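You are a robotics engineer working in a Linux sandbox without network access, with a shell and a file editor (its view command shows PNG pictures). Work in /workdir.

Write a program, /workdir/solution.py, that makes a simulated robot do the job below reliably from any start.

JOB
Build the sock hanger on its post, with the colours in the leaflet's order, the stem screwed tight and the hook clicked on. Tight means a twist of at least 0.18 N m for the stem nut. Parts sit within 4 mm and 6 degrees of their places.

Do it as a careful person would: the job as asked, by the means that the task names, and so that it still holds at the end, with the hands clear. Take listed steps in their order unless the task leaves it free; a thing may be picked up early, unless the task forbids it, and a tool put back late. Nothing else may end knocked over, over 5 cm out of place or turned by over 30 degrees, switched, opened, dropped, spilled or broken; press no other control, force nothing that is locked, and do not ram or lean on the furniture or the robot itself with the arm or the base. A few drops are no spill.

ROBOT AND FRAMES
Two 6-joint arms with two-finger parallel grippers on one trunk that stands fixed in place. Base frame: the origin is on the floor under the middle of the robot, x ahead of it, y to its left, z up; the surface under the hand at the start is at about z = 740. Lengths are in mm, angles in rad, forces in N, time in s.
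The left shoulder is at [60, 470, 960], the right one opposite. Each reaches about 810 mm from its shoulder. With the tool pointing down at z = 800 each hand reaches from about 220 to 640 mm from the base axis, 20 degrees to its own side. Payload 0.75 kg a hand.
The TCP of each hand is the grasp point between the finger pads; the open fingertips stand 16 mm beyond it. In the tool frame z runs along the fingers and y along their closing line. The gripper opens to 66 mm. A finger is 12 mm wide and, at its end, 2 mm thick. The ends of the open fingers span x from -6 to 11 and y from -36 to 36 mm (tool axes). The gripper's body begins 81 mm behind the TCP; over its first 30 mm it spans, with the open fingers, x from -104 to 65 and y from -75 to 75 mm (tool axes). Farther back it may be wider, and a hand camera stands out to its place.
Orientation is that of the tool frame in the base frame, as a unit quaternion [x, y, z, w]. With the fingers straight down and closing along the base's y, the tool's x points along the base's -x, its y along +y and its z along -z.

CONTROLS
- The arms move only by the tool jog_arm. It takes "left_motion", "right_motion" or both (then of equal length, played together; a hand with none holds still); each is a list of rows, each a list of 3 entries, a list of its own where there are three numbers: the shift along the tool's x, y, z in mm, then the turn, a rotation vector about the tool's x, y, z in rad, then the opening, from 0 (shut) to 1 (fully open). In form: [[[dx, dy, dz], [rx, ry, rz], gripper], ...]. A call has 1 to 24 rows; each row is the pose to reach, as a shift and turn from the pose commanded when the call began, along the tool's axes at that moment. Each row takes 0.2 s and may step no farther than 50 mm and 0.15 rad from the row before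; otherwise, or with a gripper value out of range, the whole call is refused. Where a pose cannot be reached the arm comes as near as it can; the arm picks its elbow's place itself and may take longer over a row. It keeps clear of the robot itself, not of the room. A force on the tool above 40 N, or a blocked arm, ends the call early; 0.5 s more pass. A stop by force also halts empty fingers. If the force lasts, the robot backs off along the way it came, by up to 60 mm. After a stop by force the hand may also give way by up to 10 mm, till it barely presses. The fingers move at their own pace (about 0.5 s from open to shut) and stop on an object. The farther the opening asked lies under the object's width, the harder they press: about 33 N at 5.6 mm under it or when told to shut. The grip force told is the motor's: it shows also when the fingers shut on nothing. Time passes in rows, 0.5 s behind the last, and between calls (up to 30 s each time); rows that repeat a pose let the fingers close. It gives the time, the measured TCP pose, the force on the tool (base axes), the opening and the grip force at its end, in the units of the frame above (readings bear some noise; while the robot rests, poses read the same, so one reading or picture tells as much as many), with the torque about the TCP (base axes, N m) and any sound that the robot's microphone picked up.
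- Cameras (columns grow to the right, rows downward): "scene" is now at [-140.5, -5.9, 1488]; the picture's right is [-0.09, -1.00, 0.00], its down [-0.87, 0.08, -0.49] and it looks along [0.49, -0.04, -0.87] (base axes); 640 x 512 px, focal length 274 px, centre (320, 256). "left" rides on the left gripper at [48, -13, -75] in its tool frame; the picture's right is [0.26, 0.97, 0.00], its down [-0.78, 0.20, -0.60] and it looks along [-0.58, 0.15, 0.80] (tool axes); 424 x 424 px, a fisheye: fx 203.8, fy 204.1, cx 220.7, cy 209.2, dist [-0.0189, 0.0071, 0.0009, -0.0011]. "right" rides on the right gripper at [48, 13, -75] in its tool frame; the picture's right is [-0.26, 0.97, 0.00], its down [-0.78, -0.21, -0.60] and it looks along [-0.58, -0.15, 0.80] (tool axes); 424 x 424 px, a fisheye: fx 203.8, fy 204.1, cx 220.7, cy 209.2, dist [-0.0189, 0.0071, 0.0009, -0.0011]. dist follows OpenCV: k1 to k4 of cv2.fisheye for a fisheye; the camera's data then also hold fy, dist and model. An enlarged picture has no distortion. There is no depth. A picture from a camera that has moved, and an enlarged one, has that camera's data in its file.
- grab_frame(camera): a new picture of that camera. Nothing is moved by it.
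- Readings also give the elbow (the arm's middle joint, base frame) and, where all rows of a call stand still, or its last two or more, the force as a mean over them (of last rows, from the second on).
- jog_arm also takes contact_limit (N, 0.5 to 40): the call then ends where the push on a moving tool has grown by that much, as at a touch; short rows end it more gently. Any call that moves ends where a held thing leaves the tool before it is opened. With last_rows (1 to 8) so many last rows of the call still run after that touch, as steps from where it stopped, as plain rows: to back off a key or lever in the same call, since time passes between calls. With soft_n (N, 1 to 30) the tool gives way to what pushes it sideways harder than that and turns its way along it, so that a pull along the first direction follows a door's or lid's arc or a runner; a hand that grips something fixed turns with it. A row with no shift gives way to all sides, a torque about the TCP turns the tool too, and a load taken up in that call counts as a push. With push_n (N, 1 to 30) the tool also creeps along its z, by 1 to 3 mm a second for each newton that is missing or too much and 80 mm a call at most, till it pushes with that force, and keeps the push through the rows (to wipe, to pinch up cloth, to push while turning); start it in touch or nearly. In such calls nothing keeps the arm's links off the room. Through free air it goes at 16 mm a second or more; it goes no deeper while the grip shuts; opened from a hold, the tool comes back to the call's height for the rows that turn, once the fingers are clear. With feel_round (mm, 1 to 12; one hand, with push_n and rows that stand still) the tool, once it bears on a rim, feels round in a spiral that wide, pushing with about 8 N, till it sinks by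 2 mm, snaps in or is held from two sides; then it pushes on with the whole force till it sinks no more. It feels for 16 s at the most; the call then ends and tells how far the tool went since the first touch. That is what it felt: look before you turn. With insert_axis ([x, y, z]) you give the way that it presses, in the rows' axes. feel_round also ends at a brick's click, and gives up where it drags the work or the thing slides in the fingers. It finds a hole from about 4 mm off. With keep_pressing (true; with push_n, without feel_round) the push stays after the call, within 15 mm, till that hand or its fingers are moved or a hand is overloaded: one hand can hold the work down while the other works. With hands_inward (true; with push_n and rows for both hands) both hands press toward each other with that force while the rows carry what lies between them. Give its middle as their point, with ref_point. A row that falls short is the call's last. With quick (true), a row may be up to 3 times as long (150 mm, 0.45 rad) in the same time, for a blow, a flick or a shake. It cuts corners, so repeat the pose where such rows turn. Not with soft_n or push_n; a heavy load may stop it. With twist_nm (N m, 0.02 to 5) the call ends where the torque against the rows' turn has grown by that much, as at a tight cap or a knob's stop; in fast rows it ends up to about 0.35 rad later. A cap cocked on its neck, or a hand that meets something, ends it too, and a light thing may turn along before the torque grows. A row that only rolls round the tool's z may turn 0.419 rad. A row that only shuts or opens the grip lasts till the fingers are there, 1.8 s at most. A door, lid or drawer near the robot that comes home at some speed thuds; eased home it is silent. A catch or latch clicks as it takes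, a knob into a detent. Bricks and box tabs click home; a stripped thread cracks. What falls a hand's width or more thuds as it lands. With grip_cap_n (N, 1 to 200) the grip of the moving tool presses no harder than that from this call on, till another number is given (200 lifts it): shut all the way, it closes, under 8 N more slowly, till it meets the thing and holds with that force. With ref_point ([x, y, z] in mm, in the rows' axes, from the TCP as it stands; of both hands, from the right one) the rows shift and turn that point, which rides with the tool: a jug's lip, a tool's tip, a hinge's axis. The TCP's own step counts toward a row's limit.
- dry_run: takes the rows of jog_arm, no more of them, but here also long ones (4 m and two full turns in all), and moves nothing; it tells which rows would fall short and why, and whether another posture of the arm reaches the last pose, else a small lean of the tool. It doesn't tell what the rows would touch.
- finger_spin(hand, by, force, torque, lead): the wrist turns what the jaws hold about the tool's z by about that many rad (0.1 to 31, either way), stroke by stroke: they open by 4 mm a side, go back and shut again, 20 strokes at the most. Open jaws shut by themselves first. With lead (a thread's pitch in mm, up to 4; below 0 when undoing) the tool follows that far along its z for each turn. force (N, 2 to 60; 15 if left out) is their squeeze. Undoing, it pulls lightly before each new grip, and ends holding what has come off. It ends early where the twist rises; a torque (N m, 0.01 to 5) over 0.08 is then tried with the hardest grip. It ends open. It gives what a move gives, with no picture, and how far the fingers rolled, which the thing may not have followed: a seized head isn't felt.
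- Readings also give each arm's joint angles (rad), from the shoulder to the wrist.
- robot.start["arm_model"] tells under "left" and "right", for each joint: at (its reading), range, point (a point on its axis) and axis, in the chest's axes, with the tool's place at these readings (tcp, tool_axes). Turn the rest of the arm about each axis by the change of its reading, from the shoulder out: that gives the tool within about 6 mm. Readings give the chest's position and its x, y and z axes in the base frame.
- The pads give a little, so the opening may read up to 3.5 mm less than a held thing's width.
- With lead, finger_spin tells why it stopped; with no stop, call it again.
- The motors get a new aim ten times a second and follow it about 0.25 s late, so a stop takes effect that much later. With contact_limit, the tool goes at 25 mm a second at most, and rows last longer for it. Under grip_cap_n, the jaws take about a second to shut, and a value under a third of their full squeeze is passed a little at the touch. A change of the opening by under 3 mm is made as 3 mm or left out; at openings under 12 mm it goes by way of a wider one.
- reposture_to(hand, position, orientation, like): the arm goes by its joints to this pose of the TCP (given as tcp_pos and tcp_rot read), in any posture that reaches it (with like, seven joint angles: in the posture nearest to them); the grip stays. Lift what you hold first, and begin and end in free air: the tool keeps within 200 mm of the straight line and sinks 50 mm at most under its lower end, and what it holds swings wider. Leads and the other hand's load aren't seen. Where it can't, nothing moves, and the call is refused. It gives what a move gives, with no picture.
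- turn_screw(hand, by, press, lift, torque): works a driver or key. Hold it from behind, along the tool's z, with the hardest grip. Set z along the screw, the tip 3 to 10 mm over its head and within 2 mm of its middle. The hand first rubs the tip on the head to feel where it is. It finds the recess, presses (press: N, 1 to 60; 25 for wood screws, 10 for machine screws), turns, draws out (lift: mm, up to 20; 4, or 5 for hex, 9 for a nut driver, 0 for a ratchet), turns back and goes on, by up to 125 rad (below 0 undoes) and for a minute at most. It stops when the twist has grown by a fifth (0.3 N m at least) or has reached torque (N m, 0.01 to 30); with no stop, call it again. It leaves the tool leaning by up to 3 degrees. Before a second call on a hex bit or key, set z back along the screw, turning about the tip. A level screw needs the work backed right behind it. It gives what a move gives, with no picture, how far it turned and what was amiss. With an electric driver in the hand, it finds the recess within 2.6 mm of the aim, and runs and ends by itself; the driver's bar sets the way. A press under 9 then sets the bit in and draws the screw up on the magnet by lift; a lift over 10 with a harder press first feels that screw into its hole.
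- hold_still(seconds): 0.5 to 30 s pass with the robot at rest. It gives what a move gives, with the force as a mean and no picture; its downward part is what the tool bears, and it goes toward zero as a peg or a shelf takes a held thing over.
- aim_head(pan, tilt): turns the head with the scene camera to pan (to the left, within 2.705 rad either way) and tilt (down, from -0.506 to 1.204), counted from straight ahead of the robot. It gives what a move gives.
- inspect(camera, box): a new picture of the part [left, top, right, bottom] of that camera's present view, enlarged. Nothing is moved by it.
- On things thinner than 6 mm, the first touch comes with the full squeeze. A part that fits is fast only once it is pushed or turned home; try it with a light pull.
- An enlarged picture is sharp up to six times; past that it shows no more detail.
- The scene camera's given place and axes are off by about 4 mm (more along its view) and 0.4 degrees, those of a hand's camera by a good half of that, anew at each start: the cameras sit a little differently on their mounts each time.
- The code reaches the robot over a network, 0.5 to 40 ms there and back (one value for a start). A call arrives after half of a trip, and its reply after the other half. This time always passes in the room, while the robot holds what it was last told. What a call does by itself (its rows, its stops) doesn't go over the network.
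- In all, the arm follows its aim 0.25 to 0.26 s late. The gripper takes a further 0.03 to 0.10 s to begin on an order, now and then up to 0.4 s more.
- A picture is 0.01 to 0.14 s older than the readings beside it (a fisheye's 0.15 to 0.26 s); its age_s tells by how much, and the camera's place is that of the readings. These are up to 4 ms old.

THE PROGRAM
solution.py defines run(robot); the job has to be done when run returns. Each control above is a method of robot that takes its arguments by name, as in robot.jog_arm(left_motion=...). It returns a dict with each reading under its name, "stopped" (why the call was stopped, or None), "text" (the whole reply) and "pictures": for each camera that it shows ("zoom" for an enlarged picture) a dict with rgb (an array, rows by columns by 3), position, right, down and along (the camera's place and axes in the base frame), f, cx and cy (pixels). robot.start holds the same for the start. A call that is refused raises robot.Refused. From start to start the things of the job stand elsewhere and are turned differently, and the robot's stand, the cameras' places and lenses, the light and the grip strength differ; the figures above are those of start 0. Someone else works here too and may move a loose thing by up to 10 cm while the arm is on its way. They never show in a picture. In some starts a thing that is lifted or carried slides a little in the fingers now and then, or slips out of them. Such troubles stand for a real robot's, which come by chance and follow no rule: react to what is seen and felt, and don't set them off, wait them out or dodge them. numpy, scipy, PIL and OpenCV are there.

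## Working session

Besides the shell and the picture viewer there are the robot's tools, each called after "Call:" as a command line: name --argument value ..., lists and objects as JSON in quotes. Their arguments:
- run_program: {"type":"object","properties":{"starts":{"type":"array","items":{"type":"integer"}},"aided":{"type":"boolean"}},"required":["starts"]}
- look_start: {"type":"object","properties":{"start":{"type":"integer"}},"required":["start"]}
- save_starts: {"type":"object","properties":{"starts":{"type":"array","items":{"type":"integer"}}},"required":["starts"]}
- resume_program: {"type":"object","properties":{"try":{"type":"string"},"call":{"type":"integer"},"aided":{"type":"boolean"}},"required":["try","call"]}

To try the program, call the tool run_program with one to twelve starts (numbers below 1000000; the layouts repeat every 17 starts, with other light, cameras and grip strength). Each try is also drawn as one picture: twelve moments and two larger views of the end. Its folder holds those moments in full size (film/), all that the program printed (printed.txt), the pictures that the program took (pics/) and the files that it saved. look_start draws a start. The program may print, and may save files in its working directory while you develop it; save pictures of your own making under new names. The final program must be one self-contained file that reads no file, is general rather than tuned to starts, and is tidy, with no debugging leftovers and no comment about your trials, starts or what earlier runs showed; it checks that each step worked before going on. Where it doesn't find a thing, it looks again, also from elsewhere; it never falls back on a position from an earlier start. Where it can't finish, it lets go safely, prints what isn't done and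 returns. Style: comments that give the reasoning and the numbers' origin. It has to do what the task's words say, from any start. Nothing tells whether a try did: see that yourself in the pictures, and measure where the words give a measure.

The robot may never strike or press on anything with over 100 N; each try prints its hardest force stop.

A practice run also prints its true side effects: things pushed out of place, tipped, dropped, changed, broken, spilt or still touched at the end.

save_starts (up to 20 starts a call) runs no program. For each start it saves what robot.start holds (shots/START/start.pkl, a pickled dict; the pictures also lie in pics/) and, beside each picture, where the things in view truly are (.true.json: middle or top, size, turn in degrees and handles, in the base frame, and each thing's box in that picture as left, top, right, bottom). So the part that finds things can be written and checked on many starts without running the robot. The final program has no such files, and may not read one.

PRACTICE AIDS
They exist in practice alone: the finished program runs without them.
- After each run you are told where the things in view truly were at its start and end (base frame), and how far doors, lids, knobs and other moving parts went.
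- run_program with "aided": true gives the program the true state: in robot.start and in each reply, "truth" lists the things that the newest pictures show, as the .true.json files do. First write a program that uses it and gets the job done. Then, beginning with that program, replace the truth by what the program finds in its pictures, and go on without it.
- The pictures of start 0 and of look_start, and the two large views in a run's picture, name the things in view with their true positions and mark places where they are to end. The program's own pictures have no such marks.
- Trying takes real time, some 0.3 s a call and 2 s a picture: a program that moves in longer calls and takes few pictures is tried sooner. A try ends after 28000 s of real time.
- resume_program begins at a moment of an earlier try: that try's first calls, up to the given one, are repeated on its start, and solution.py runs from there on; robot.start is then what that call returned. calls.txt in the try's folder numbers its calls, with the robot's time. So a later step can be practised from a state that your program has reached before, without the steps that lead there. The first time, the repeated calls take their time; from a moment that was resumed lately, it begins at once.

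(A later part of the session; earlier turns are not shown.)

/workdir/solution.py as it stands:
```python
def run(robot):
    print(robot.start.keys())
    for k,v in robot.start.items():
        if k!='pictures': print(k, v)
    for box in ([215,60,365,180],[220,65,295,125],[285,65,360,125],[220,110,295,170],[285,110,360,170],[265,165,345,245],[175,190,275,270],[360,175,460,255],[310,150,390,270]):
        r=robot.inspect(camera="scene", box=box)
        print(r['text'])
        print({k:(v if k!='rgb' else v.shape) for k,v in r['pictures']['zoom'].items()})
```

View /workdir/runs/002_start0/pics/001_zoom.png

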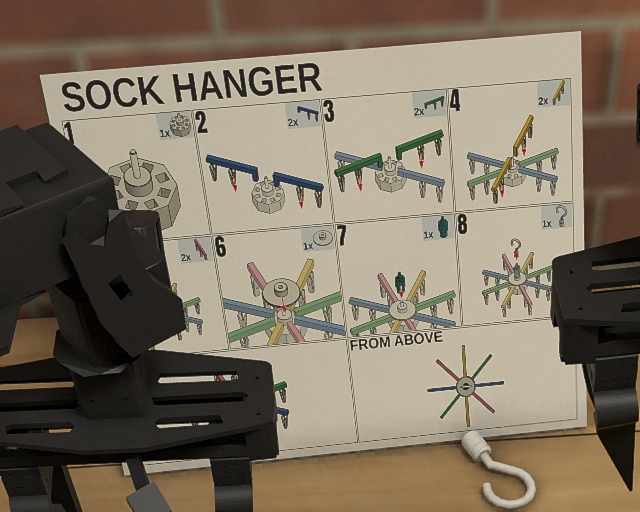

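View /workdir/runs/002_start0/pics/002_zoom.png

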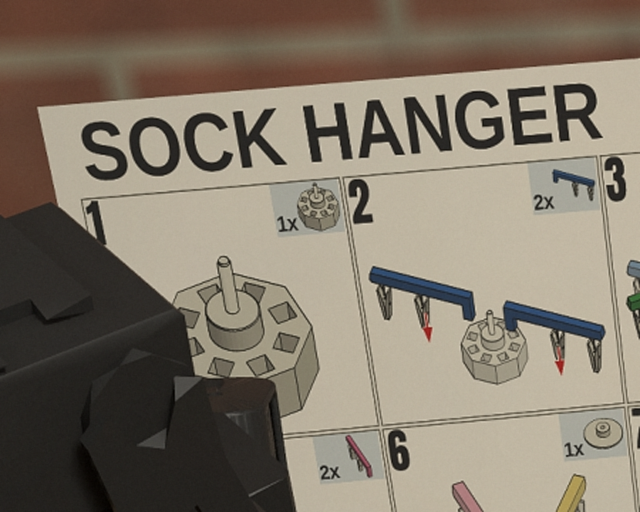

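View /workdir/runs/002_start0/pics/006_zoom.png

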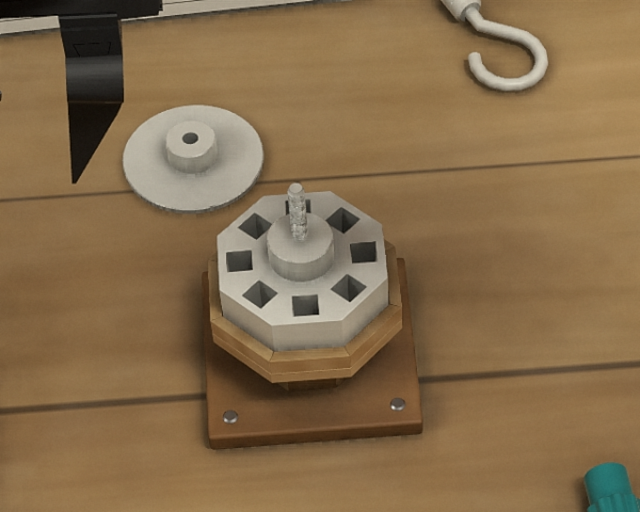

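View /workdir/runs/002_start0/pics/007_zoom.png

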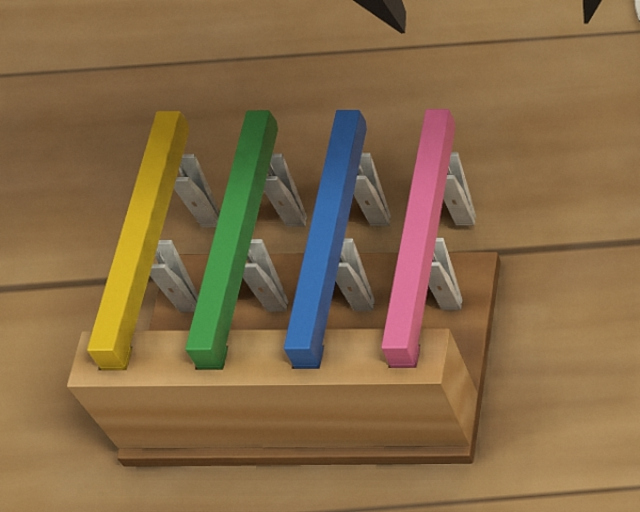

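View /workdir/runs/002_start0/pics/009_zoom.png

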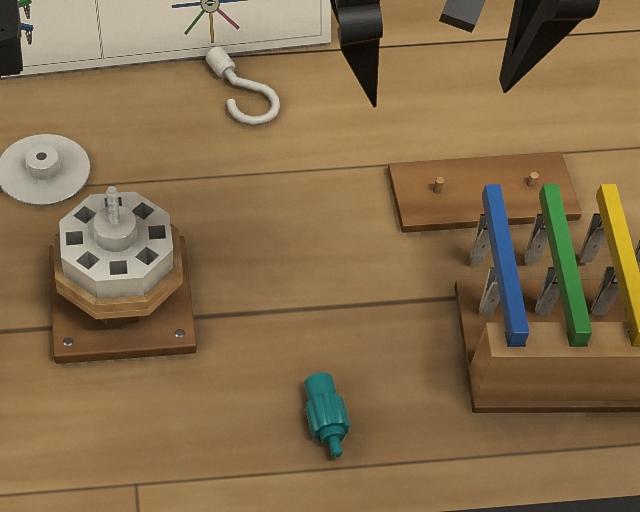

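View /workdir/runs/002_start0/film.png

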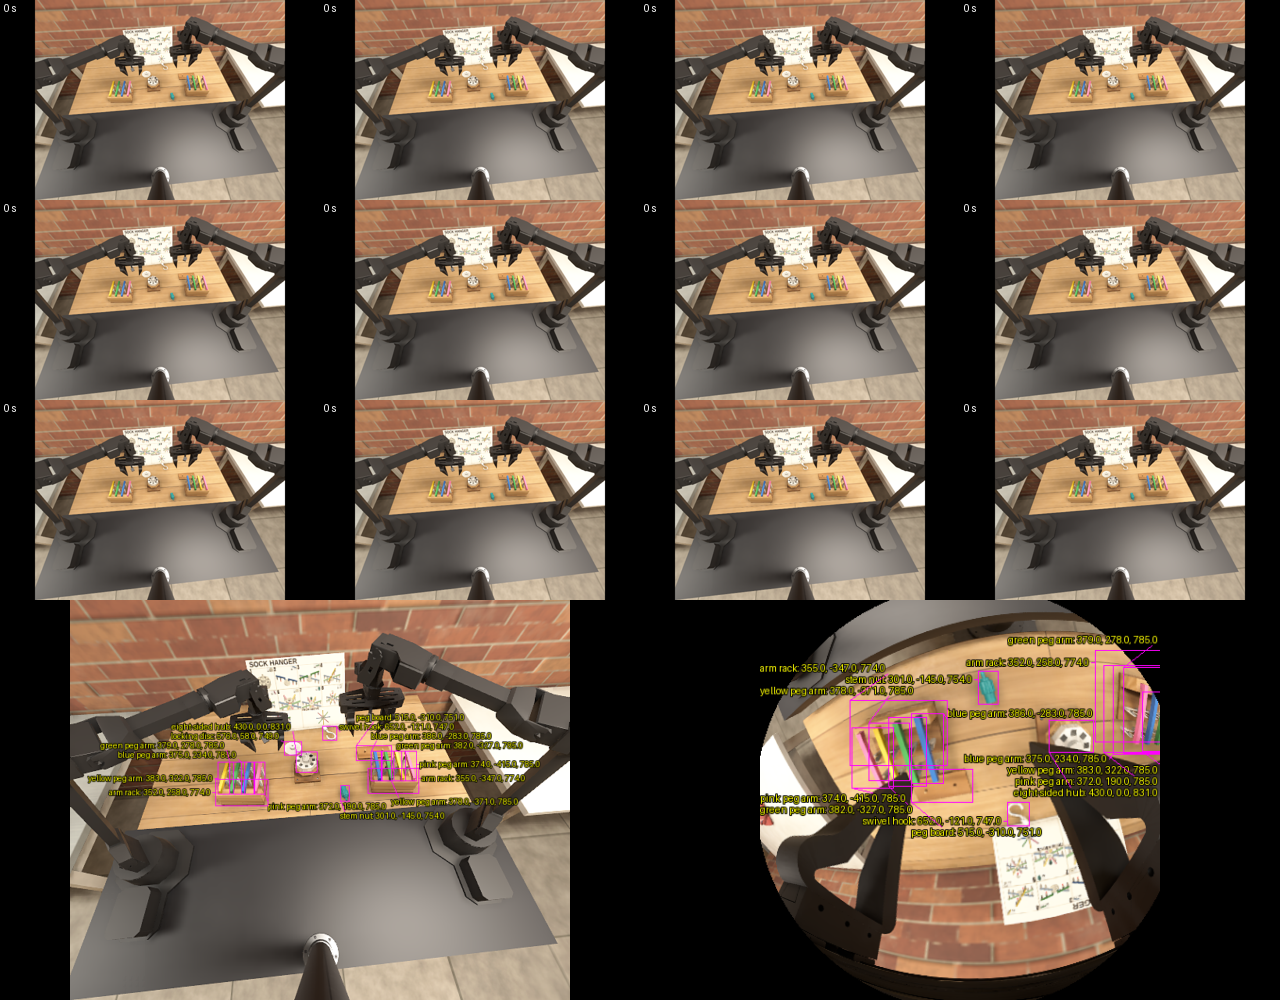

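```bash
cd /workdir; cat > view_all.py <<'EOF'
import pickle, json, numpy as np, cv2
ims=[]
for s in range(17):
    d=pickle.load(open(f'shots/{s}/start.pkl','rb'))
    t=json.load(open(f'shots/{s}/pics/000_scene.true.json'))
    print('--',s,'L',d['left_tcp_pos'],'R',d['right_tcp_pos'],'head',d['head pan, tilt'],'cam',d['pictures']['scene']['position'],d['pictures']['scene']['f'], d['chest position'])
    for th in t['things']:
        print('   ',th['name'],th['centre'],th['yaw'],th['tilt'],th['foot_top_z'], th['size'])
    im=d['pictures']['scene']['rgb'][30:330,100:540]
    ims.append(im)
while len(ims)<18: ims.append(np.zeros_like(ims[0]))
for k in range(2):
    g=np.vstack([np.hstack(ims[k*9+i*3:k*9+i*3+3]) for i in range(3)])
    cv2.imwrite(f'pics/all{k}.png',g[:,:,::-1])
EOF
python3 view_all.py
```

```text
-- 0 L [332.5, 118.6, 1012.3] R [308.3, -172.5, 1074.7] head [-0.091, 1.054] cam [-140.5   -5.9 1488. ] 274.2 [-0.0, 0.1, 959.9]
    blue peg arm [375.0, 234.0, 785.0] -5.0 2 [747.0, 823.0] [144.0, 12.0, 71.0]
    green peg arm [382.0, -327.0, 785.0] -5.0 2 [747.0, 823.0] [144.0, 12.0, 71.0]
    yellow peg arm [383.0, 322.0, 785.0] -5.0 2 [747.0, 823.0] [144.0, 12.0, 71.0]
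    pink peg arm [374.0, -415.0, 785.0] -5.0 2 [747.0, 823.0] [144.0, 12.0, 71.0]
    blue peg arm [386.0, -283.0, 785.0] -5.0 2 [747.0, 823.0] [144.0, 12.0, 71.0]
    green peg arm [379.0, 278.0, 785.0] -5.0 2 [747.0, 823.0] [144.0, 12.0, 71.0]
    yellow peg arm [378.0, -371.0, 785.0] -5.0 2 [747.0, 823.0] [144.0, 12.0, 71.0]
    pink peg arm [372.0, 190.0, 785.0] -5.0 2 [747.0, 823.0] [144.0, 12.0, 71.0]
    locking disc [576.0, 58.0, 749.0] -144.0 0 [740.0, 758.0] [80.0, 80.0, 18.0]
    stem nut [301.0, -145.0, 754.0] 4.0 90 [740.0, 768.0] [28.0, 28.0, 66.0]
    swivel hook [652.0, -121.0, 747.0] -64.0 95 [734.0, 760.0] [49.0, 18.0, 91.0]
    eight-sided hub [430.0, 0.0, 831.0] -90.0 0 [792.0, 871.0] [82.0, 82.0, 79.0]
    arm rack [352.0, 258.0, 774.0] -95.0 0 [740.0, 808.0] [170.0, 120.0, 68.0]
    arm rack [355.0, -347.0, 774.0] -95.0 0 [740.0, 808.0] [170.0, 120.0, 68.0]
    peg board [515.0, -310.0, 751.0] -90.0 0 [740.0, 763.0] [150.0, 70.0, 23.0]
-- 1 L [322.9, 142.2, 1011.9] R [264.6, -115.9, 1079.8] head [-0.065, 0.852] cam [-128.2   -5.  1502.9] 249.9 [-0.2, -0.2, 960.1]
    blue peg arm [355.0, 268.0, 785.0] 0.0 2 [747.0, 823.0] [144.0, 12.0, 71.0]
    green peg arm [380.0, -337.0, 785.0] 31.0 2 [747.0, 823.0] [144.0, 12.0, 71.0]
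    yellow peg arm [354.0, 356.0, 785.0] 0.0 2 [747.0, 823.0] [144.0, 12.0, 71.0]
    pink peg arm [424.0, -413.0, 785.0] 31.0 2 [747.0, 823.0] [144.0, 12.0, 71.0]
    blue peg arm [357.0, -299.0, 785.0] 31.0 2 [747.0, 823.0] [144.0, 12.0, 71.0]
    green peg arm [354.0, 312.0, 785.0] 0.0 2 [747.0, 823.0] [144.0, 12.0, 71.0]
    yellow peg arm [402.0, -375.0, 785.0] 31.0 2 [747.0, 823.0] [144.0, 12.0, 71.0]
    pink peg arm [355.0, 224.0, 785.0] 0.0 2 [747.0, 823.0] [144.0, 12.0, 71.0]
    locking disc [524.0, 317.0, 749.0] 51.0 0 [740.0, 758.0] [80.0, 80.0, 18.0]
    stem nut [318.0, -123.0, 754.0] -171.0 90 [740.0, 768.0] [28.0, 28.0, 66.0]
    swivel hook [553.0, -116.0, 747.0] -89.0 95 [734.0, 760.0] [49.0, 18.0, 91.0]
    arm rack [329.0, 290.0, 774.0] -90.0 0 [740.0, 808.0] [170.0, 120.0, 68.0]
    eight-sided hub [480.0, 0.0, 831.0] -90.0 0 [792.0, 871.0] [82.0, 82.0, 79.0]
    arm rack [369.0, -369.0, 774.0] -59.0 0 [740.0, 808.0] [170.0, 120.0, 68.0]
-- 2 L [282.7, 58.4, 1063.8] R [378.7, -257.2, 1049.4] head [-0.283, 0.923] cam [-135.1  -20.8 1497.2] 293.9 [0.1, 0.1, 960.3]
    blue peg arm [337.0, 133.0, 785.0] -2.0 2 [747.0, 823.0] [144.0, 12.0, 71.0]
    green peg arm [350.0, -435.0, 785.0] 15.0 2 [747.0, 823.0] [144.0, 12.0, 71.0]
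    yellow peg arm [340.0, 221.0, 785.0] -2.0 2 [747.0, 823.0] [144.0, 12.0, 71.0]
    pink peg arm [373.0, -520.0, 785.0] 15.0 2 [747.0, 823.0] [144.0, 12.0, 71.0]
    blue peg arm [339.0, -392.0, 785.0] 15.0 2 [747.0, 823.0] [144.0, 12.0, 71.0]
    green peg arm [338.0, 177.0, 785.0] -2.0 2 [747.0, 823.0] [144.0, 12.0, 71.0]
    yellow peg arm [361.0, -477.0, 785.0] 15.0 2 [747.0, 823.0] [144.0, 12.0, 71.0]
    pink peg arm [336.0, 89.0, 785.0] -2.0 2 [747.0, 823.0] [144.0, 12.0, 71.0]
    locking disc [566.0, 158.0, 749.0] 89.0 0 [740.0, 758.0] [80.0, 80.0, 18.0]
    stem nut [293.0, -272.0, 754.0] 0.0 90 [740.0, 768.0] [28.0, 28.0, 66.0]
    swivel hook [520.0, -223.0, 749.0] 39.0 89 [733.0, 766.0] [49.0, 18.0, 91.0]
    eight-sided hub [430.0, -100.0, 831.0] -90.0 0 [792.0, 871.0] [82.0, 82.0, 79.0]
    arm rack [312.0, 156.0, 774.0] -92.0 0 [740.0, 808.0] [170.0, 120.0, 68.0]
    peg board [509.0, -330.0, 751.0] -102.0 0 [740.0, 763.0] [150.0, 70.0, 23.0]
    arm rack [331.0, -463.0, 774.0] -75.0 0 [740.0, 808.0] [170.0, 120.0, 68.0]
-- 3 L [260.7, 124.0, 1072.8] R [404.8, -220.2, 1012.7] head [0.056, 1.018] cam [-137.9    4.  1490.5] 310.7 [0.0, 0.0, 960.2]
    blue peg arm [510.0, 304.0, 785.0] 36.0 2 [747.0, 823.0] [144.0, 12.0, 71.0]
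    green peg arm [474.0, -286.0, 785.0] -3.0 2 [747.0, 823.0] [144.0, 12.0, 71.0]
    yellow peg arm [458.0, 375.0, 785.0] 36.0 2 [747.0, 823.0] [144.0, 12.0, 71.0]
    pink peg arm [470.0, -374.0, 785.0] -3.0 2 [747.0, 823.0] [144.0, 12.0, 71.0]
    blue peg arm [477.0, -242.0, 785.0] -3.0 2 [747.0, 823.0] [144.0, 12.0, 71.0]
    green peg arm [484.0, 339.0, 785.0] 36.0 2 [747.0, 823.0] [144.0, 12.0, 71.0]
    yellow peg arm [472.0, -330.0, 785.0] -3.0 2 [747.0, 823.0] [144.0, 12.0, 71.0]
    pink peg arm [536.0, 268.0, 785.0] 36.0 2 [747.0, 823.0] [144.0, 12.0, 71.0]
    locking disc [386.0, -39.0, 749.0] 41.0 0 [740.0, 758.0] [80.0, 80.0, 18.0]
    stem nut [725.0, -416.0, 754.0] 66.0 90 [740.0, 768.0] [28.0, 28.0, 66.0]
    swivel hook [522.0, -158.0, 747.0] -103.0 95 [734.0, 760.0] [49.0, 18.0, 91.0]
    arm rack [448.0, -306.0, 774.0] -93.0 0 [740.0, 808.0] [170.0, 120.0, 68.0]
    eight-sided hub [530.0, -50.0, 831.0] -90.0 0 [792.0, 871.0] [82.0, 82.0, 79.0]
    arm rack [476.0, 306.0, 774.0] -54.0 0 [740.0, 808.0] [170.0, 120.0, 68.0]
    peg board [686.0, -319.0, 751.0] -90.0 0 [740.0, 763.0] [150.0, 70.0, 23.0]
-- 4 L [273.4, 92.5, 1058.1] R [312.0, -165.6, 1080.0] head [0.063, 1.011] cam [-137.4    4.4 1491. ] 275.0 [-0.2, -0.1, 960.2]
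    blue peg arm [417.0, 259.0, 785.0] 4.0 2 [747.0, 823.0] [144.0, 12.0, 71.0]
    green peg arm [363.0, -227.0, 785.0] 15.0 2 [747.0, 823.0] [144.0, 12.0, 71.0]
    yellow peg arm [411.0, 347.0, 785.0] 4.0 2 [747.0, 823.0] [144.0, 12.0, 71.0]
    pink peg arm [387.0, -311.0, 785.0] 15.0 2 [747.0, 823.0] [144.0, 12.0, 71.0]
    blue peg arm [352.0, -184.0, 785.0] 15.0 2 [747.0, 823.0] [144.0, 12.0, 71.0]
    green peg arm [414.0, 303.0, 785.0] 4.0 2 [747.0, 823.0] [144.0, 12.0, 71.0]
    yellow peg arm [375.0, -269.0, 785.0] 15.0 2 [747.0, 823.0] [144.0, 12.0, 71.0]
    pink peg arm [420.0, 215.0, 785.0] 4.0 2 [747.0, 823.0] [144.0, 12.0, 71.0]
    locking disc [563.0, 191.0, 749.0] 75.0 0 [740.0, 758.0] [80.0, 80.0, 18.0]
    stem nut [406.0, -121.0, 754.0] 173.0 90 [740.0, 768.0] [28.0, 28.0, 66.0]
    swivel hook [532.0, -397.0, 747.0] 134.0 95 [734.0, 760.0] [49.0, 18.0, 91.0]
    eight-sided hub [480.0, 50.0, 831.0] -90.0 0 [792.0, 871.0] [82.0, 82.0, 79.0]
    arm rack [345.0, -255.0, 774.0] -75.0 0 [740.0, 808.0] [170.0, 120.0, 68.0]
    arm rack [390.0, 280.0, 774.0] -86.0 0 [740.0, 808.0] [170.0, 120.0, 68.0]
    peg board [565.0, -260.0, 751.0] -90.0 0 [740.0, 763.0] [150.0, 70.0, 23.0]
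-- 5 L [374.0, 184.3, 1012.1] R [272.6, -93.5, 1070.1] head [0.061, 0.771] cam [-124.3    5.  1509.3] 295.5 [-0.0, -0.2, 960.1]
    blue peg arm [440.0, 337.0, 785.0] -25.0 2 [747.0, 823.0] [144.0, 12.0, 71.0]
    green peg arm [408.0, -252.0, 785.0] -3.0 2 [747.0, 823.0] [144.0, 12.0, 71.0]
    yellow peg arm [478.0, 416.0, 785.0] -25.0 2 [747.0, 823.0] [144.0, 12.0, 71.0]
    pink peg arm [403.0, -340.0, 785.0] -3.0 2 [747.0, 823.0] [144.0, 12.0, 71.0]
    blue peg arm [411.0, -208.0, 785.0] -3.0 2 [747.0, 823.0] [144.0, 12.0, 71.0]
    green peg arm [459.0, 377.0, 785.0] -25.0 2 [747.0, 823.0] [144.0, 12.0, 71.0]
    yellow peg arm [405.0, -296.0, 785.0] -3.0 2 [747.0, 823.0] [144.0, 12.0, 71.0]
    pink peg arm [421.0, 297.0, 785.0] -25.0 2 [747.0, 823.0] [144.0, 12.0, 71.0]
    locking disc [590.0, 183.0, 749.0] 163.0 0 [740.0, 758.0] [80.0, 80.0, 18.0]
    stem nut [637.0, -377.0, 754.0] -96.0 90 [740.0, 768.0] [28.0, 28.0, 66.0]
    swivel hook [481.0, -127.0, 747.0] 91.0 95 [734.0, 760.0] [49.0, 18.0, 91.0]
    eight-sided hub [530.0, 50.0, 831.0] -90.0 0 [792.0, 871.0] [82.0, 82.0, 79.0]
    arm rack [426.0, 368.0, 774.0] -115.0 0 [740.0, 808.0] [170.0, 120.0, 68.0]
    arm rack [381.0, -273.0, 774.0] -93.0 0 [740.0, 808.0] [170.0, 120.0, 68.0]
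-- 6 L [339.9, 94.8, 1011.5] R [318.7, -151.5, 1012.9] head [-0.227, 1.04] cam [-138.5  -15.8 1484.5] 291.0 [-0.0, 0.0, 960.0]
    blue peg arm [416.0, 215.0, 785.0] -6.0 2 [747.0, 823.0] [144.0, 12.0, 71.0]
    green peg arm [415.0, -342.0, 785.0] -5.0 2 [747.0, 823.0] [144.0, 12.0, 71.0]
    yellow peg arm [425.0, 302.0, 785.0] -6.0 2 [747.0, 823.0] [144.0, 12.0, 71.0]
    pink peg arm [407.0, -430.0, 785.0] -5.0 2 [747.0, 823.0] [144.0, 12.0, 71.0]
    blue peg arm [419.0, -298.0, 785.0] -5.0 2 [747.0, 823.0] [144.0, 12.0, 71.0]
    green peg arm [421.0, 258.0, 785.0] -6.0 2 [747.0, 823.0] [144.0, 12.0, 71.0]
    yellow peg arm [411.0, -386.0, 785.0] -5.0 2 [747.0, 823.0] [144.0, 12.0, 71.0]
    pink peg arm [412.0, 171.0, 785.0] -6.0 2 [747.0, 823.0] [144.0, 12.0, 71.0]
    locking disc [612.0, 243.0, 749.0] 113.0 0 [740.0, 758.0] [80.0, 80.0, 18.0]
    stem nut [484.0, -156.0, 754.0] 3.0 90 [740.0, 768.0] [28.0, 28.0, 66.0]
    swivel hook [609.0, -213.0, 747.0] 80.0 95 [734.0, 760.0] [49.0, 18.0, 91.0]
    eight-sided hub [480.0, 0.0, 831.0] -90.0 0 [792.0, 871.0] [82.0, 82.0, 79.0]
    arm rack [393.0, 239.0, 774.0] -96.0 0 [740.0, 808.0] [170.0, 120.0, 68.0]
    arm rack [388.0, -362.0, 774.0] -95.0 0 [740.0, 808.0] [170.0, 120.0, 68.0]
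-- 7 L [323.9, 140.2, 1012.0] R [263.8, -117.0, 1086.9] head [-0.042, 0.967] cam [-134.7   -3.  1494. ] 271.5 [0.1, 0.1, 959.9]
    blue peg arm [446.0, 342.0, 785.0] 22.0 2 [747.0, 823.0] [144.0, 12.0, 71.0]
    green peg arm [367.0, -246.0, 785.0] 10.0 2 [747.0, 823.0] [144.0, 12.0, 71.0]
    yellow peg arm [413.0, 423.0, 785.0] 22.0 2 [747.0, 823.0] [144.0, 12.0, 71.0]
    pink peg arm [382.0, -332.0, 785.0] 10.0 2 [747.0, 823.0] [144.0, 12.0, 71.0]
    blue peg arm [359.0, -202.0, 785.0] 10.0 2 [747.0, 823.0] [144.0, 12.0, 71.0]
    green peg arm [429.0, 382.0, 785.0] 22.0 2 [747.0, 823.0] [144.0, 12.0, 71.0]
    yellow peg arm [375.0, -289.0, 785.0] 10.0 2 [747.0, 823.0] [144.0, 12.0, 71.0]
    pink peg arm [463.0, 301.0, 785.0] 22.0 2 [747.0, 823.0] [144.0, 12.0, 71.0]
    locking disc [596.0, 165.0, 749.0] -121.0 0 [740.0, 758.0] [80.0, 80.0, 18.0]
    stem nut [614.0, -59.0, 754.0] 161.0 90 [740.0, 768.0] [28.0, 28.0, 66.0]
    swivel hook [532.0, -313.0, 753.0] -39.0 103 [733.0, 772.0] [49.0, 18.0, 91.0]
    eight-sided hub [480.0, 50.0, 831.0] -90.0 0 [792.0, 871.0] [82.0, 82.0, 79.0]
    arm rack [414.0, 352.0, 774.0] -68.0 0 [740.0, 808.0] [170.0, 120.0, 68.0]
    arm rack [346.0, -272.0, 774.0] -80.0 0 [740.0, 808.0] [170.0, 120.0, 68.0]
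-- 8 L [320.2, 148.3, 1038.1] R [372.5, -187.5, 1012.0] head [-0.171, 0.979] cam [-136.4  -12.2 1493.1] 261.8 [-0.2, 0.0, 959.9]
    blue peg arm [443.0, 234.0, 785.0] 3.0 2 [747.0, 823.0] [144.0, 12.0, 71.0]
    green peg arm [442.0, -320.0, 785.0] 20.0 2 [747.0, 823.0] [144.0, 12.0, 71.0]
    yellow peg arm [438.0, 322.0, 785.0] 3.0 2 [747.0, 823.0] [144.0, 12.0, 71.0]
    pink peg arm [472.0, -403.0, 785.0] 20.0 2 [747.0, 823.0] [144.0, 12.0, 71.0]
    blue peg arm [427.0, -279.0, 785.0] 20.0 2 [747.0, 823.0] [144.0, 12.0, 71.0]
    green peg arm [441.0, 278.0, 785.0] 3.0 2 [747.0, 823.0] [144.0, 12.0, 71.0]
    yellow peg arm [457.0, -362.0, 785.0] 20.0 2 [747.0, 823.0] [144.0, 12.0, 71.0]
    pink peg arm [446.0, 190.0, 785.0] 3.0 2 [747.0, 823.0] [144.0, 12.0, 71.0]
    locking disc [717.0, 340.0, 749.0] -150.0 0 [740.0, 758.0] [80.0, 80.0, 18.0]
    stem nut [647.0, 73.0, 754.0] -157.0 90 [740.0, 768.0] [28.0, 28.0, 66.0]
    swivel hook [483.0, -215.0, 747.0] -117.0 95 [734.0, 760.0] [49.0, 18.0, 91.0]
    arm rack [416.0, 255.0, 774.0] -87.0 0 [740.0, 808.0] [170.0, 120.0, 68.0]
    arm rack [425.0, -349.0, 774.0] -70.0 0 [740.0, 808.0] [170.0, 120.0, 68.0]
    eight-sided hub [530.0, 0.0, 831.0] -90.0 0 [792.0, 871.0] [82.0, 82.0, 79.0]
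    peg board [615.0, -310.0, 751.0] -90.0 0 [740.0, 763.0] [150.0, 70.0, 23.0]
-- 9 L [265.1, 115.3, 1086.9] R [304.5, -179.4, 1077.1] head [-0.112, 0.836] cam [-127.8   -8.9 1504. ] 327.2 [-0.0, -0.2, 959.9]
    blue peg arm [400.0, 193.0, 785.0] 27.0 2 [747.0, 823.0] [144.0, 12.0, 71.0]
    green peg arm [407.0, -284.0, 785.0] -14.0 2 [747.0, 823.0] [144.0, 12.0, 71.0]
    yellow peg arm [361.0, 272.0, 785.0] 27.0 2 [747.0, 823.0] [144.0, 12.0, 71.0]
    pink peg arm [386.0, -370.0, 785.0] -14.0 2 [747.0, 823.0] [144.0, 12.0, 71.0]
    blue peg arm [418.0, -242.0, 785.0] -14.0 2 [747.0, 823.0] [144.0, 12.0, 71.0]
    green peg arm [381.0, 232.0, 785.0] 27.0 2 [747.0, 823.0] [144.0, 12.0, 71.0]
    yellow peg arm [397.0, -327.0, 785.0] -14.0 2 [747.0, 823.0] [144.0, 12.0, 71.0]
    pink peg arm [420.0, 154.0, 785.0] 27.0 2 [747.0, 823.0] [144.0, 12.0, 71.0]
    locking disc [542.0, 262.0, 749.0] 73.0 0 [740.0, 758.0] [80.0, 80.0, 18.0]
    stem nut [416.0, -490.0, 754.0] 43.0 90 [740.0, 768.0] [28.0, 28.0, 66.0]
    swivel hook [694.0, -259.0, 747.0] 130.0 95 [734.0, 760.0] [49.0, 18.0, 91.0]
    arm rack [377.0, -299.0, 774.0] -104.0 0 [740.0, 808.0] [170.0, 120.0, 68.0]
    arm rack [367.0, 201.0, 774.0] -63.0 0 [740.0, 808.0] [170.0, 120.0, 68.0]
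    eight-sided hub [480.0, -50.0, 831.0] -90.0 0 [792.0, 871.0] [82.0, 82.0, 79.0]
-- 10 L [329.3, 126.7, 1012.3] R [329.9, -124.2, 1012.2] head [0.009, 0.998] cam [-1.3650e+02  7.0000e-01  1.4919e+03] 311.3 [0.0, -0.1, 960.0]
    blue peg arm [425.0, 284.0, 785.0] 6.0 2 [747.0, 823.0] [144.0, 12.0, 71.0]
    green peg arm [351.0, -315.0, 785.0] -2.0 2 [747.0, 823.0] [144.0, 12.0, 71.0]
    yellow peg arm [416.0, 371.0, 785.0] 6.0 2 [747.0, 823.0] [144.0, 12.0, 71.0]
    pink peg arm [348.0, -403.0, 785.0] -2.0 2 [747.0, 823.0] [144.0, 12.0, 71.0]
    blue peg arm [353.0, -271.0, 785.0] -2.0 2 [747.0, 823.0] [144.0, 12.0, 71.0]
    green peg arm [421.0, 328.0, 785.0] 6.0 2 [747.0, 823.0] [144.0, 12.0, 71.0]
    yellow peg arm [350.0, -359.0, 785.0] -2.0 2 [747.0, 823.0] [144.0, 12.0, 71.0]
    pink peg arm [429.0, 240.0, 785.0] 6.0 2 [747.0, 823.0] [144.0, 12.0, 71.0]
    locking disc [539.0, 67.0, 749.0] 26.0 0 [740.0, 758.0] [80.0, 80.0, 18.0]
    stem nut [534.0, -447.0, 754.0] 63.0 90 [740.0, 768.0] [28.0, 28.0, 66.0]
    swivel hook [290.0, -162.0, 747.0] 129.0 95 [734.0, 760.0] [49.0, 18.0, 91.0]
    eight-sided hub [430.0, 0.0, 831.0] -90.0 0 [792.0, 871.0] [82.0, 82.0, 79.0]
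    arm rack [397.0, 303.0, 774.0] -84.0 0 [740.0, 808.0] [170.0, 120.0, 68.0]
    arm rack [325.0, -336.0, 774.0] -92.0 0 [740.0, 808.0] [170.0, 120.0, 68.0]
    peg board [515.0, -310.0, 751.0] -90.0 0 [740.0, 763.0] [150.0, 70.0, 23.0]
-- 11 L [301.0, 186.0, 1080.9] R [338.9, -97.4, 1011.8] head [-0.056, 1.021] cam [-138.2   -3.8 1490.2] 268.8 [-0.1, -0.1, 960.1]
    blue peg arm [361.0, 306.0, 785.0] -1.0 2 [747.0, 823.0] [144.0, 12.0, 71.0]
    green peg arm [360.0, -264.0, 785.0] -2.0 2 [747.0, 823.0] [144.0, 12.0, 71.0]
    yellow peg arm [362.0, 394.0, 785.0] -1.0 2 [747.0, 823.0] [144.0, 12.0, 71.0]
    pink peg arm [357.0, -352.0, 785.0] -2.0 2 [747.0, 823.0] [144.0, 12.0, 71.0]
    blue peg arm [361.0, -220.0, 785.0] -2.0 2 [747.0, 823.0] [144.0, 12.0, 71.0]
    green peg arm [361.0, 350.0, 785.0] -1.0 2 [747.0, 823.0] [144.0, 12.0, 71.0]
    yellow peg arm [358.0, -308.0, 785.0] -2.0 2 [747.0, 823.0] [144.0, 12.0, 71.0]
    pink peg arm [361.0, 262.0, 785.0] -1.0 2 [747.0, 823.0] [144.0, 12.0, 71.0]
    locking disc [615.0, 296.0, 749.0] -81.0 0 [740.0, 758.0] [80.0, 80.0, 18.0]
    stem nut [314.0, -405.0, 754.0] 112.0 90 [740.0, 768.0] [28.0, 28.0, 66.0]
    swivel hook [572.0, -201.0, 753.0] 87.0 85 [739.0, 767.0] [49.0, 18.0, 91.0]
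    eight-sided hub [480.0, 50.0, 831.0] -90.0 0 [792.0, 871.0] [82.0, 82.0, 79.0]
    arm rack [333.0, -285.0, 774.0] -92.0 0 [740.0, 808.0] [170.0, 120.0, 68.0]
    arm rack [336.0, 329.0, 774.0] -91.0 0 [740.0, 808.0] [170.0, 120.0, 68.0]
    peg board [606.0, -196.0, 751.0] -78.0 0 [740.0, 763.0] [150.0, 70.0, 23.0]
-- 12 L [367.6, 197.5, 1012.7] R [340.6, -90.6, 1011.5] head [0.012, 0.956] cam [-1.3390e+02  8.0000e-01  1.4948e+03] 329.6 [-0.1, 0.1, 960.1]
    blue peg arm [362.0, 320.0, 785.0] -4.0 2 [747.0, 823.0] [144.0, 12.0, 71.0]
    green peg arm [370.0, -252.0, 785.0] -3.0 2 [747.0, 823.0] [144.0, 12.0, 71.0]
    yellow peg arm [368.0, 408.0, 785.0] -4.0 2 [747.0, 823.0] [144.0, 12.0, 71.0]
    pink peg arm [365.0, -340.0, 785.0] -3.0 2 [747.0, 823.0] [144.0, 12.0, 71.0]
    blue peg arm [372.0, -208.0, 785.0] -3.0 2 [747.0, 823.0] [144.0, 12.0, 71.0]
    green peg arm [365.0, 364.0, 785.0] -4.0 2 [747.0, 823.0] [144.0, 12.0, 71.0]
    yellow peg arm [368.0, -296.0, 785.0] -3.0 2 [747.0, 823.0] [144.0, 12.0, 71.0]
    pink peg arm [358.0, 276.0, 785.0] -4.0 2 [747.0, 823.0] [144.0, 12.0, 71.0]
    locking disc [511.0, 306.0, 749.0] 91.0 0 [740.0, 758.0] [80.0, 80.0, 18.0]
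    stem nut [274.0, -101.0, 754.0] -113.0 90 [740.0, 768.0] [28.0, 28.0, 66.0]
    swivel hook [343.0, -70.0, 747.0] -47.0 95 [734.0, 760.0] [49.0, 18.0, 91.0]
    eight-sided hub [430.0, 50.0, 831.0] -90.0 0 [792.0, 871.0] [82.0, 82.0, 79.0]
    arm rack [338.0, 344.0, 774.0] -94.0 0 [740.0, 808.0] [170.0, 120.0, 68.0]
    arm rack [343.0, -273.0, 774.0] -93.0 0 [740.0, 808.0] [170.0, 120.0, 68.0]
    peg board [515.0, -260.0, 751.0] -90.0 0 [740.0, 763.0] [150.0, 70.0, 23.0]
    leaflet [749.0, -19.0, 873.0] -95.0 0 [740.0, 1005.0] [420.0, 193.0, 265.0]
-- 13 L [324.2, 140.0, 1055.6] R [267.5, -108.7, 1076.2] head [0.051, 1.002] cam [-136.8    3.5 1491.6] 295.1 [0.1, -0.1, 960.0]
    blue peg arm [442.0, 212.0, 785.0] 22.0 2 [747.0, 823.0] [144.0, 12.0, 71.0]
    green peg arm [377.0, -203.0, 785.0] -8.0 2 [747.0, 823.0] [144.0, 12.0, 71.0]
    yellow peg arm [408.0, 294.0, 785.0] 22.0 2 [747.0, 823.0] [144.0, 12.0, 71.0]
    pink peg arm [364.0, -290.0, 785.0] -8.0 2 [747.0, 823.0] [144.0, 12.0, 71.0]
    blue peg arm [383.0, -159.0, 785.0] -8.0 2 [747.0, 823.0] [144.0, 12.0, 71.0]
    green peg arm [425.0, 253.0, 785.0] 22.0 2 [747.0, 823.0] [144.0, 12.0, 71.0]
    yellow peg arm [371.0, -246.0, 785.0] -8.0 2 [747.0, 823.0] [144.0, 12.0, 71.0]
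    pink peg arm [459.0, 172.0, 785.0] 22.0 2 [747.0, 823.0] [144.0, 12.0, 71.0]
    locking disc [640.0, 174.0, 749.0] 55.0 0 [740.0, 758.0] [80.0, 80.0, 18.0]
    stem nut [537.0, -110.0, 754.0] -51.0 90 [740.0, 768.0] [28.0, 28.0, 66.0]
    swivel hook [658.0, -314.0, 747.0] -113.0 95 [734.0, 760.0] [49.0, 18.0, 91.0]
    eight-sided hub [480.0, 50.0, 831.0] -90.0 0 [792.0, 871.0] [82.0, 82.0, 79.0]
    arm rack [410.0, 223.0, 774.0] -68.0 0 [740.0, 808.0] [170.0, 120.0, 68.0]
    arm rack [348.0, -221.0, 774.0] -98.0 0 [740.0, 808.0] [170.0, 120.0, 68.0]
-- 14 L [345.3, 69.4, 1011.1] R [262.3, -119.4, 1091.8] head [-0.072, 0.96] cam [-134.3   -5.2 1494.7] 258.9 [-0.1, -0.1, 960.0]
    blue peg arm [472.0, 195.0, 785.0] -6.0 2 [747.0, 823.0] [144.0, 12.0, 71.0]
    green peg arm [470.0, -251.0, 785.0] -1.0 2 [747.0, 823.0] [144.0, 12.0, 71.0]
    yellow peg arm [481.0, 283.0, 785.0] -6.0 2 [747.0, 823.0] [144.0, 12.0, 71.0]
    pink peg arm [469.0, -339.0, 785.0] -1.0 2 [747.0, 823.0] [144.0, 12.0, 71.0]
    blue peg arm [471.0, -207.0, 785.0] -1.0 2 [747.0, 823.0] [144.0, 12.0, 71.0]
    green peg arm [476.0, 239.0, 785.0] -6.0 2 [747.0, 823.0] [144.0, 12.0, 71.0]
    yellow peg arm [469.0, -295.0, 785.0] -1.0 2 [747.0, 823.0] [144.0, 12.0, 71.0]
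    pink peg arm [467.0, 152.0, 785.0] -6.0 2 [747.0, 823.0] [144.0, 12.0, 71.0]
    locking disc [368.0, -6.0, 749.0] 137.0 0 [740.0, 758.0] [80.0, 80.0, 18.0]
    stem nut [324.0, -228.0, 754.0] 34.0 90 [740.0, 768.0] [28.0, 28.0, 66.0]
    swivel hook [575.0, -275.0, 751.0] -128.0 101 [733.0, 769.0] [49.0, 18.0, 91.0]
    eight-sided hub [480.0, -50.0, 831.0] -90.0 0 [792.0, 871.0] [82.0, 82.0, 79.0]
    arm rack [449.0, 220.0, 774.0] -96.0 0 [740.0, 808.0] [170.0, 120.0, 68.0]
    arm rack [444.0, -273.0, 774.0] -91.0 0 [740.0, 808.0] [170.0, 120.0, 68.0]
-- 15 L [328.5, 128.9, 1012.1] R [357.9, -214.8, 1068.1] head [-0.131, 0.777] cam [-125.1  -10.7 1508.9] 323.9 [0.1, 0.0, 960.0]
    blue peg arm [420.0, 268.0, 785.0] -1.0 2 [747.0, 823.0] [144.0, 12.0, 71.0]
    green peg arm [468.0, -358.0, 785.0] 8.0 2 [747.0, 823.0] [144.0, 12.0, 71.0]
    yellow peg arm [421.0, 356.0, 785.0] -1.0 2 [747.0, 823.0] [144.0, 12.0, 71.0]
    pink peg arm [481.0, -445.0, 785.0] 8.0 2 [747.0, 823.0] [144.0, 12.0, 71.0]
    blue peg arm [462.0, -314.0, 785.0] 8.0 2 [747.0, 823.0] [144.0, 12.0, 71.0]
    green peg arm [421.0, 312.0, 785.0] -1.0 2 [747.0, 823.0] [144.0, 12.0, 71.0]
    yellow peg arm [474.0, -401.0, 785.0] 8.0 2 [747.0, 823.0] [144.0, 12.0, 71.0]
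    pink peg arm [419.0, 224.0, 785.0] -1.0 2 [747.0, 823.0] [144.0, 12.0, 71.0]
    locking disc [562.0, 304.0, 749.0] 172.0 0 [740.0, 758.0] [80.0, 80.0, 18.0]
    stem nut [624.0, -209.0, 754.0] 54.0 90 [736.0, 771.0] [28.0, 28.0, 66.0]
    swivel hook [712.0, -383.0, 747.0] -1.0 95 [734.0, 760.0] [49.0, 18.0, 91.0]
    arm rack [395.0, 291.0, 774.0] -91.0 0 [740.0, 808.0] [170.0, 120.0, 68.0]
    eight-sided hub [530.0, -50.0, 831.0] -90.0 0 [792.0, 871.0] [82.0, 82.0, 79.0]
    arm rack [446.0, -383.0, 774.0] -82.0 0 [740.0, 808.0] [170.0, 120.0, 68.0]
    peg board [618.0, -325.0, 751.0] -105.0 0 [740.0, 763.0] [150.0, 70.0, 23.0]
-- 16 L [325.6, 136.9, 1012.2] R [305.2, -179.2, 1112.5] head [-0.161, 1.047] cam [-140.6  -10.7 1488.4] 325.8 [-0.1, 0.0, 960.0]
    blue peg arm [471.0, 233.0, 785.0] -15.0 2 [747.0, 823.0] [144.0, 12.0, 71.0]
    green peg arm [403.0, -395.0, 785.0] -36.0 2 [747.0, 823.0] [144.0, 12.0, 71.0]
    yellow peg arm [493.0, 318.0, 785.0] -15.0 2 [747.0, 823.0] [144.0, 12.0, 71.0]
    pink peg arm [351.0, -466.0, 785.0] -36.0 2 [747.0, 823.0] [144.0, 12.0, 71.0]
    blue peg arm [429.0, -360.0, 785.0] -36.0 2 [747.0, 823.0] [144.0, 12.0, 71.0]
    green peg arm [482.0, 275.0, 785.0] -15.0 2 [747.0, 823.0] [144.0, 12.0, 71.0]
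    yellow peg arm [377.0, -431.0, 785.0] -36.0 2 [747.0, 823.0] [144.0, 12.0, 71.0]
    pink peg arm [459.0, 190.0, 785.0] -15.0 2 [747.0, 823.0] [144.0, 12.0, 71.0]
    locking disc [683.0, 247.0, 749.0] 77.0 0 [740.0, 758.0] [80.0, 80.0, 18.0]
    stem nut [446.0, -135.0, 754.0] -37.0 90 [740.0, 768.0] [28.0, 28.0, 66.0]
    swivel hook [579.0, -188.0, 747.0] 2.0 95 [734.0, 760.0] [49.0, 18.0, 91.0]
    arm rack [451.0, 260.0, 774.0] -105.0 0 [740.0, 808.0] [170.0, 120.0, 68.0]
    eight-sided hub [480.0, -50.0, 831.0] -90.0 0 [792.0, 871.0] [82.0, 82.0, 79.0]
    arm rack [370.0, -398.0, 774.0] -126.0 0 [740.0, 808.0] [170.0, 120.0, 68.0]
```

View /workdir/pics/all0.png

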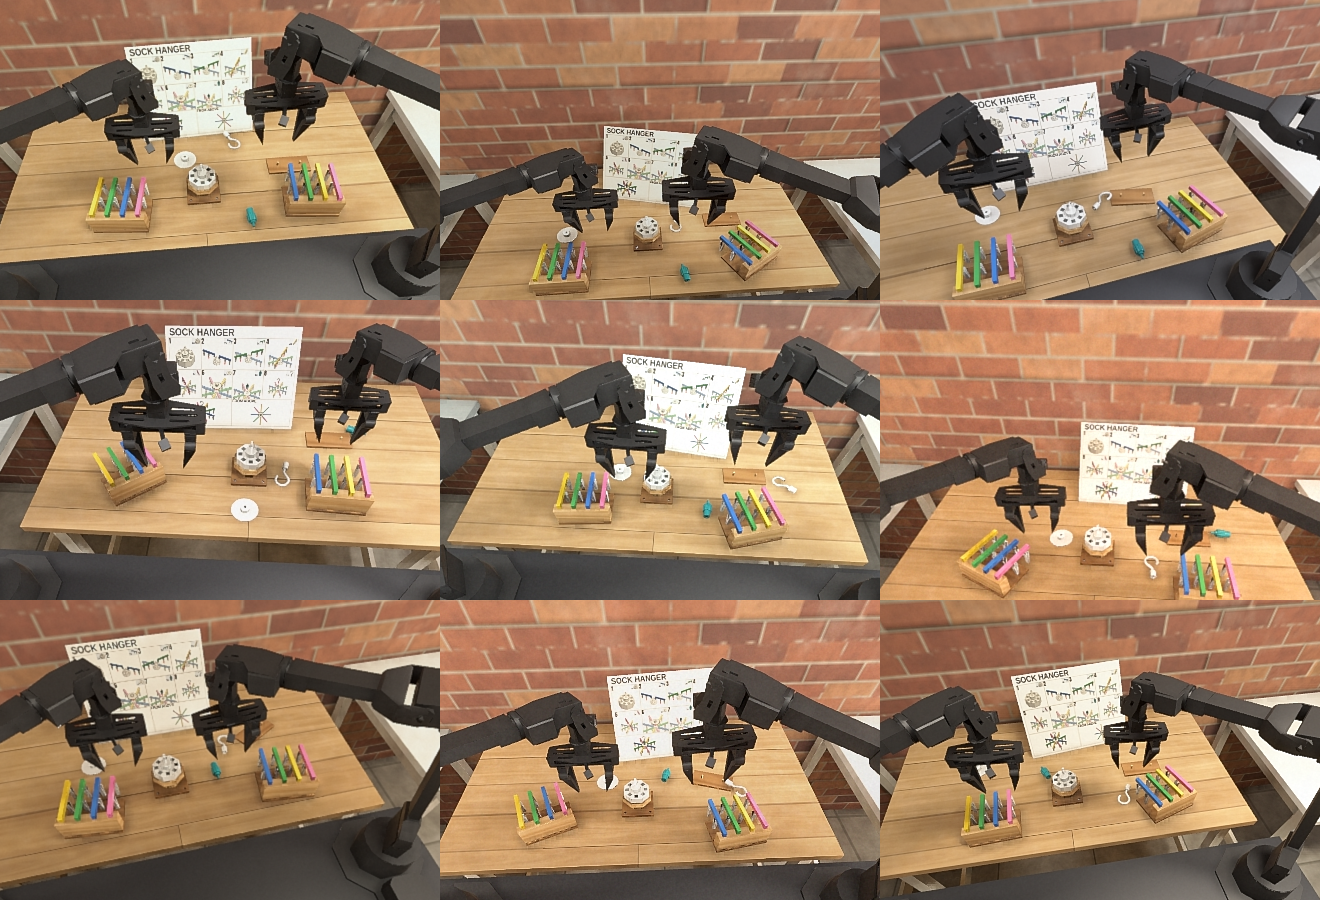

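View /workdir/pics/all1.png

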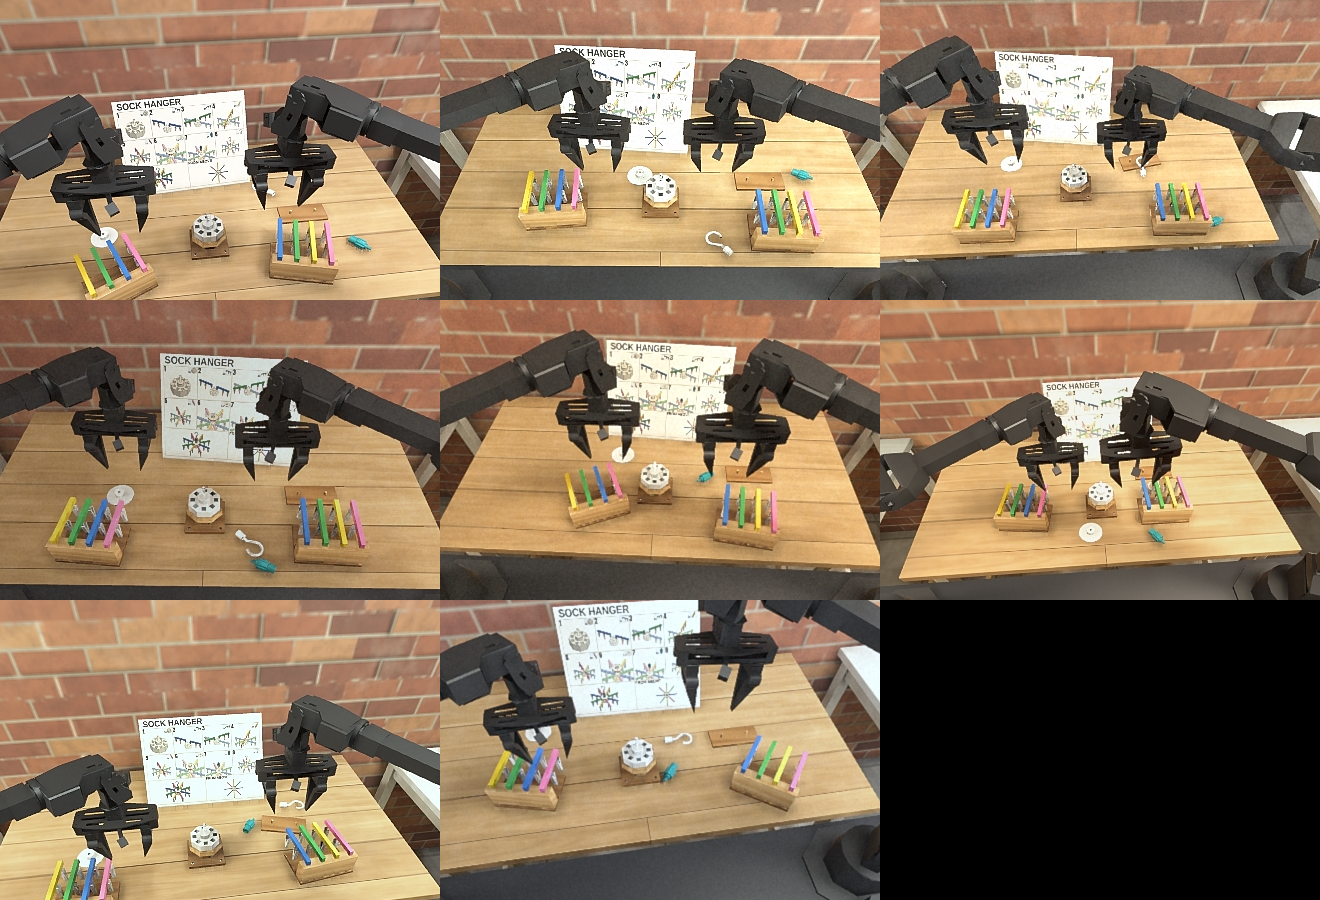

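```bash
cd /workdir; mkdir -p dev; cat > dev/lib0.py <<'EOF'
import numpy as np, cv2, pickle
from scipy.spatial.transform import Rotation as Rot
np.set_printoptions(precision=2, suppress=True, linewidth=200)
DOWN=np.diag([-1.,1.,-1.])
def Rz(a): return Rot.from_rotvec([0,0,a]).as_matrix()
def Ry(a): return Rot.from_rotvec([0,a,0]).as_matrix()
def Rx(a): return Rot.from_rotvec([a,0,0]).as_matrix()
def rv(R): return Rot.from_matrix(R).as_rotvec()
def Rv(v): return Rot.from_rotvec(v).as_matrix()
D=np.pi/180
class Bot:
    def __init__(s,robot):
        s.r=robot; s.last=robot.start
        s.cmd={h:s.read(h) for h in('left','right')}
        s.g={'left':1.,'right':1.}
    def read(s,h):
        return np.array(s.last[h+'_tcp_pos'],float), Rot.from_quat(s.last[h+'_tcp_rot']).as_matrix()
    def move(s,h,p,R,g=None,step=30,rstep=0.12,hold=0,**kw):
        p=np.array(p,float)
        if g is not None: s.g[h]=g
        p0,R0=s.cmd[h]
        w=rv(R0.T@R); n=int(max(1,np.ceil(max(np.linalg.norm(p-p0)/step,np.linalg.norm(w)/rstep))))
        poses=[(p0+(p-p0)*(i+1)/n,R0@Rv(w*(i+1)/n)) for i in range(n)]+[(p,R)]*hold
        while poses:
            ch,poses=poses[:24],poses[24:]
            p0,R0=s.cmd[h]
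            rows=[[list(R0.T@(q-p0)),list(rv(R0.T@Q)),s.g[h]] for q,Q in ch]
            s.last=s.r.jog_arm(**{h+'_motion':rows},**kw)
            s.cmd[h]=ch[-1]
        a,A=s.read(h)
        print(h,'t',s.last['time_s'],'cmd',p,'err',a-p,'rot',rv(A@R.T)/D,'F',s.last[h+'_force'],'stop',s.last['stopped'],'w',s.last[h+'_grip_width'])
        return s.last
EOF
cat dev/lib0.py > solution.py; cat >> solution.py <<'EOF'
def run(robot):
    b=Bot(robot)
    r=b.move('left',[330,450,1000],DOWN)
    print(r['text']); print(r['pictures'].keys())
    b.move('right',[330,-450,1000],DOWN)
    robot.grab_frame(camera='scene')
    for box in ([215,60,365,180],[220,65,295,125],[285,65,360,125],[220,110,295,170],[285,110,360,170]):
        r=robot.inspect(camera="scene", box=box)
    b.move('right',[301,-145,900],DOWN)
    b.move('right',[301,-145,810],DOWN)
    r=robot.grab_frame(camera='right')
    r=robot.inspect(camera="right", box=[150,100,290,240])
    print(r['text']); print({k:(v if k!='rgb' else v.shape) for k,v in r['pictures']['zoom'].items()})
    b.move('right',[301,-145,950],DOWN)
    b.move('right',[430,0,950],DOWN)
    b.move('right',[430,0,900],DOWN)
    r=robot.grab_frame(camera='right')
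    r=robot.inspect(camera="right", box=[130,100,310,280])
    r=robot.inspect(camera="right", box=[0,0,424,424])
    print(r['text']); print({k:(v if k!='rgb' else v.shape) for k,v in r['pictures']['zoom'].items()})
    b.move('right',[430,0,950],DOWN)
    b.move('right',[652,-121,900],DOWN)
    b.move('right',[622,-121,810],DOWN)
    r=robot.grab_frame(camera='right')
    r=robot.inspect(camera="right", box=[130,100,310,280])
    b.move('right',[515,-310,900],DOWN)
    r=robot.grab_frame(camera='right')
    r=robot.inspect(camera="right", box=[130,100,310,280])
EOF
```

```text
(no output)
```

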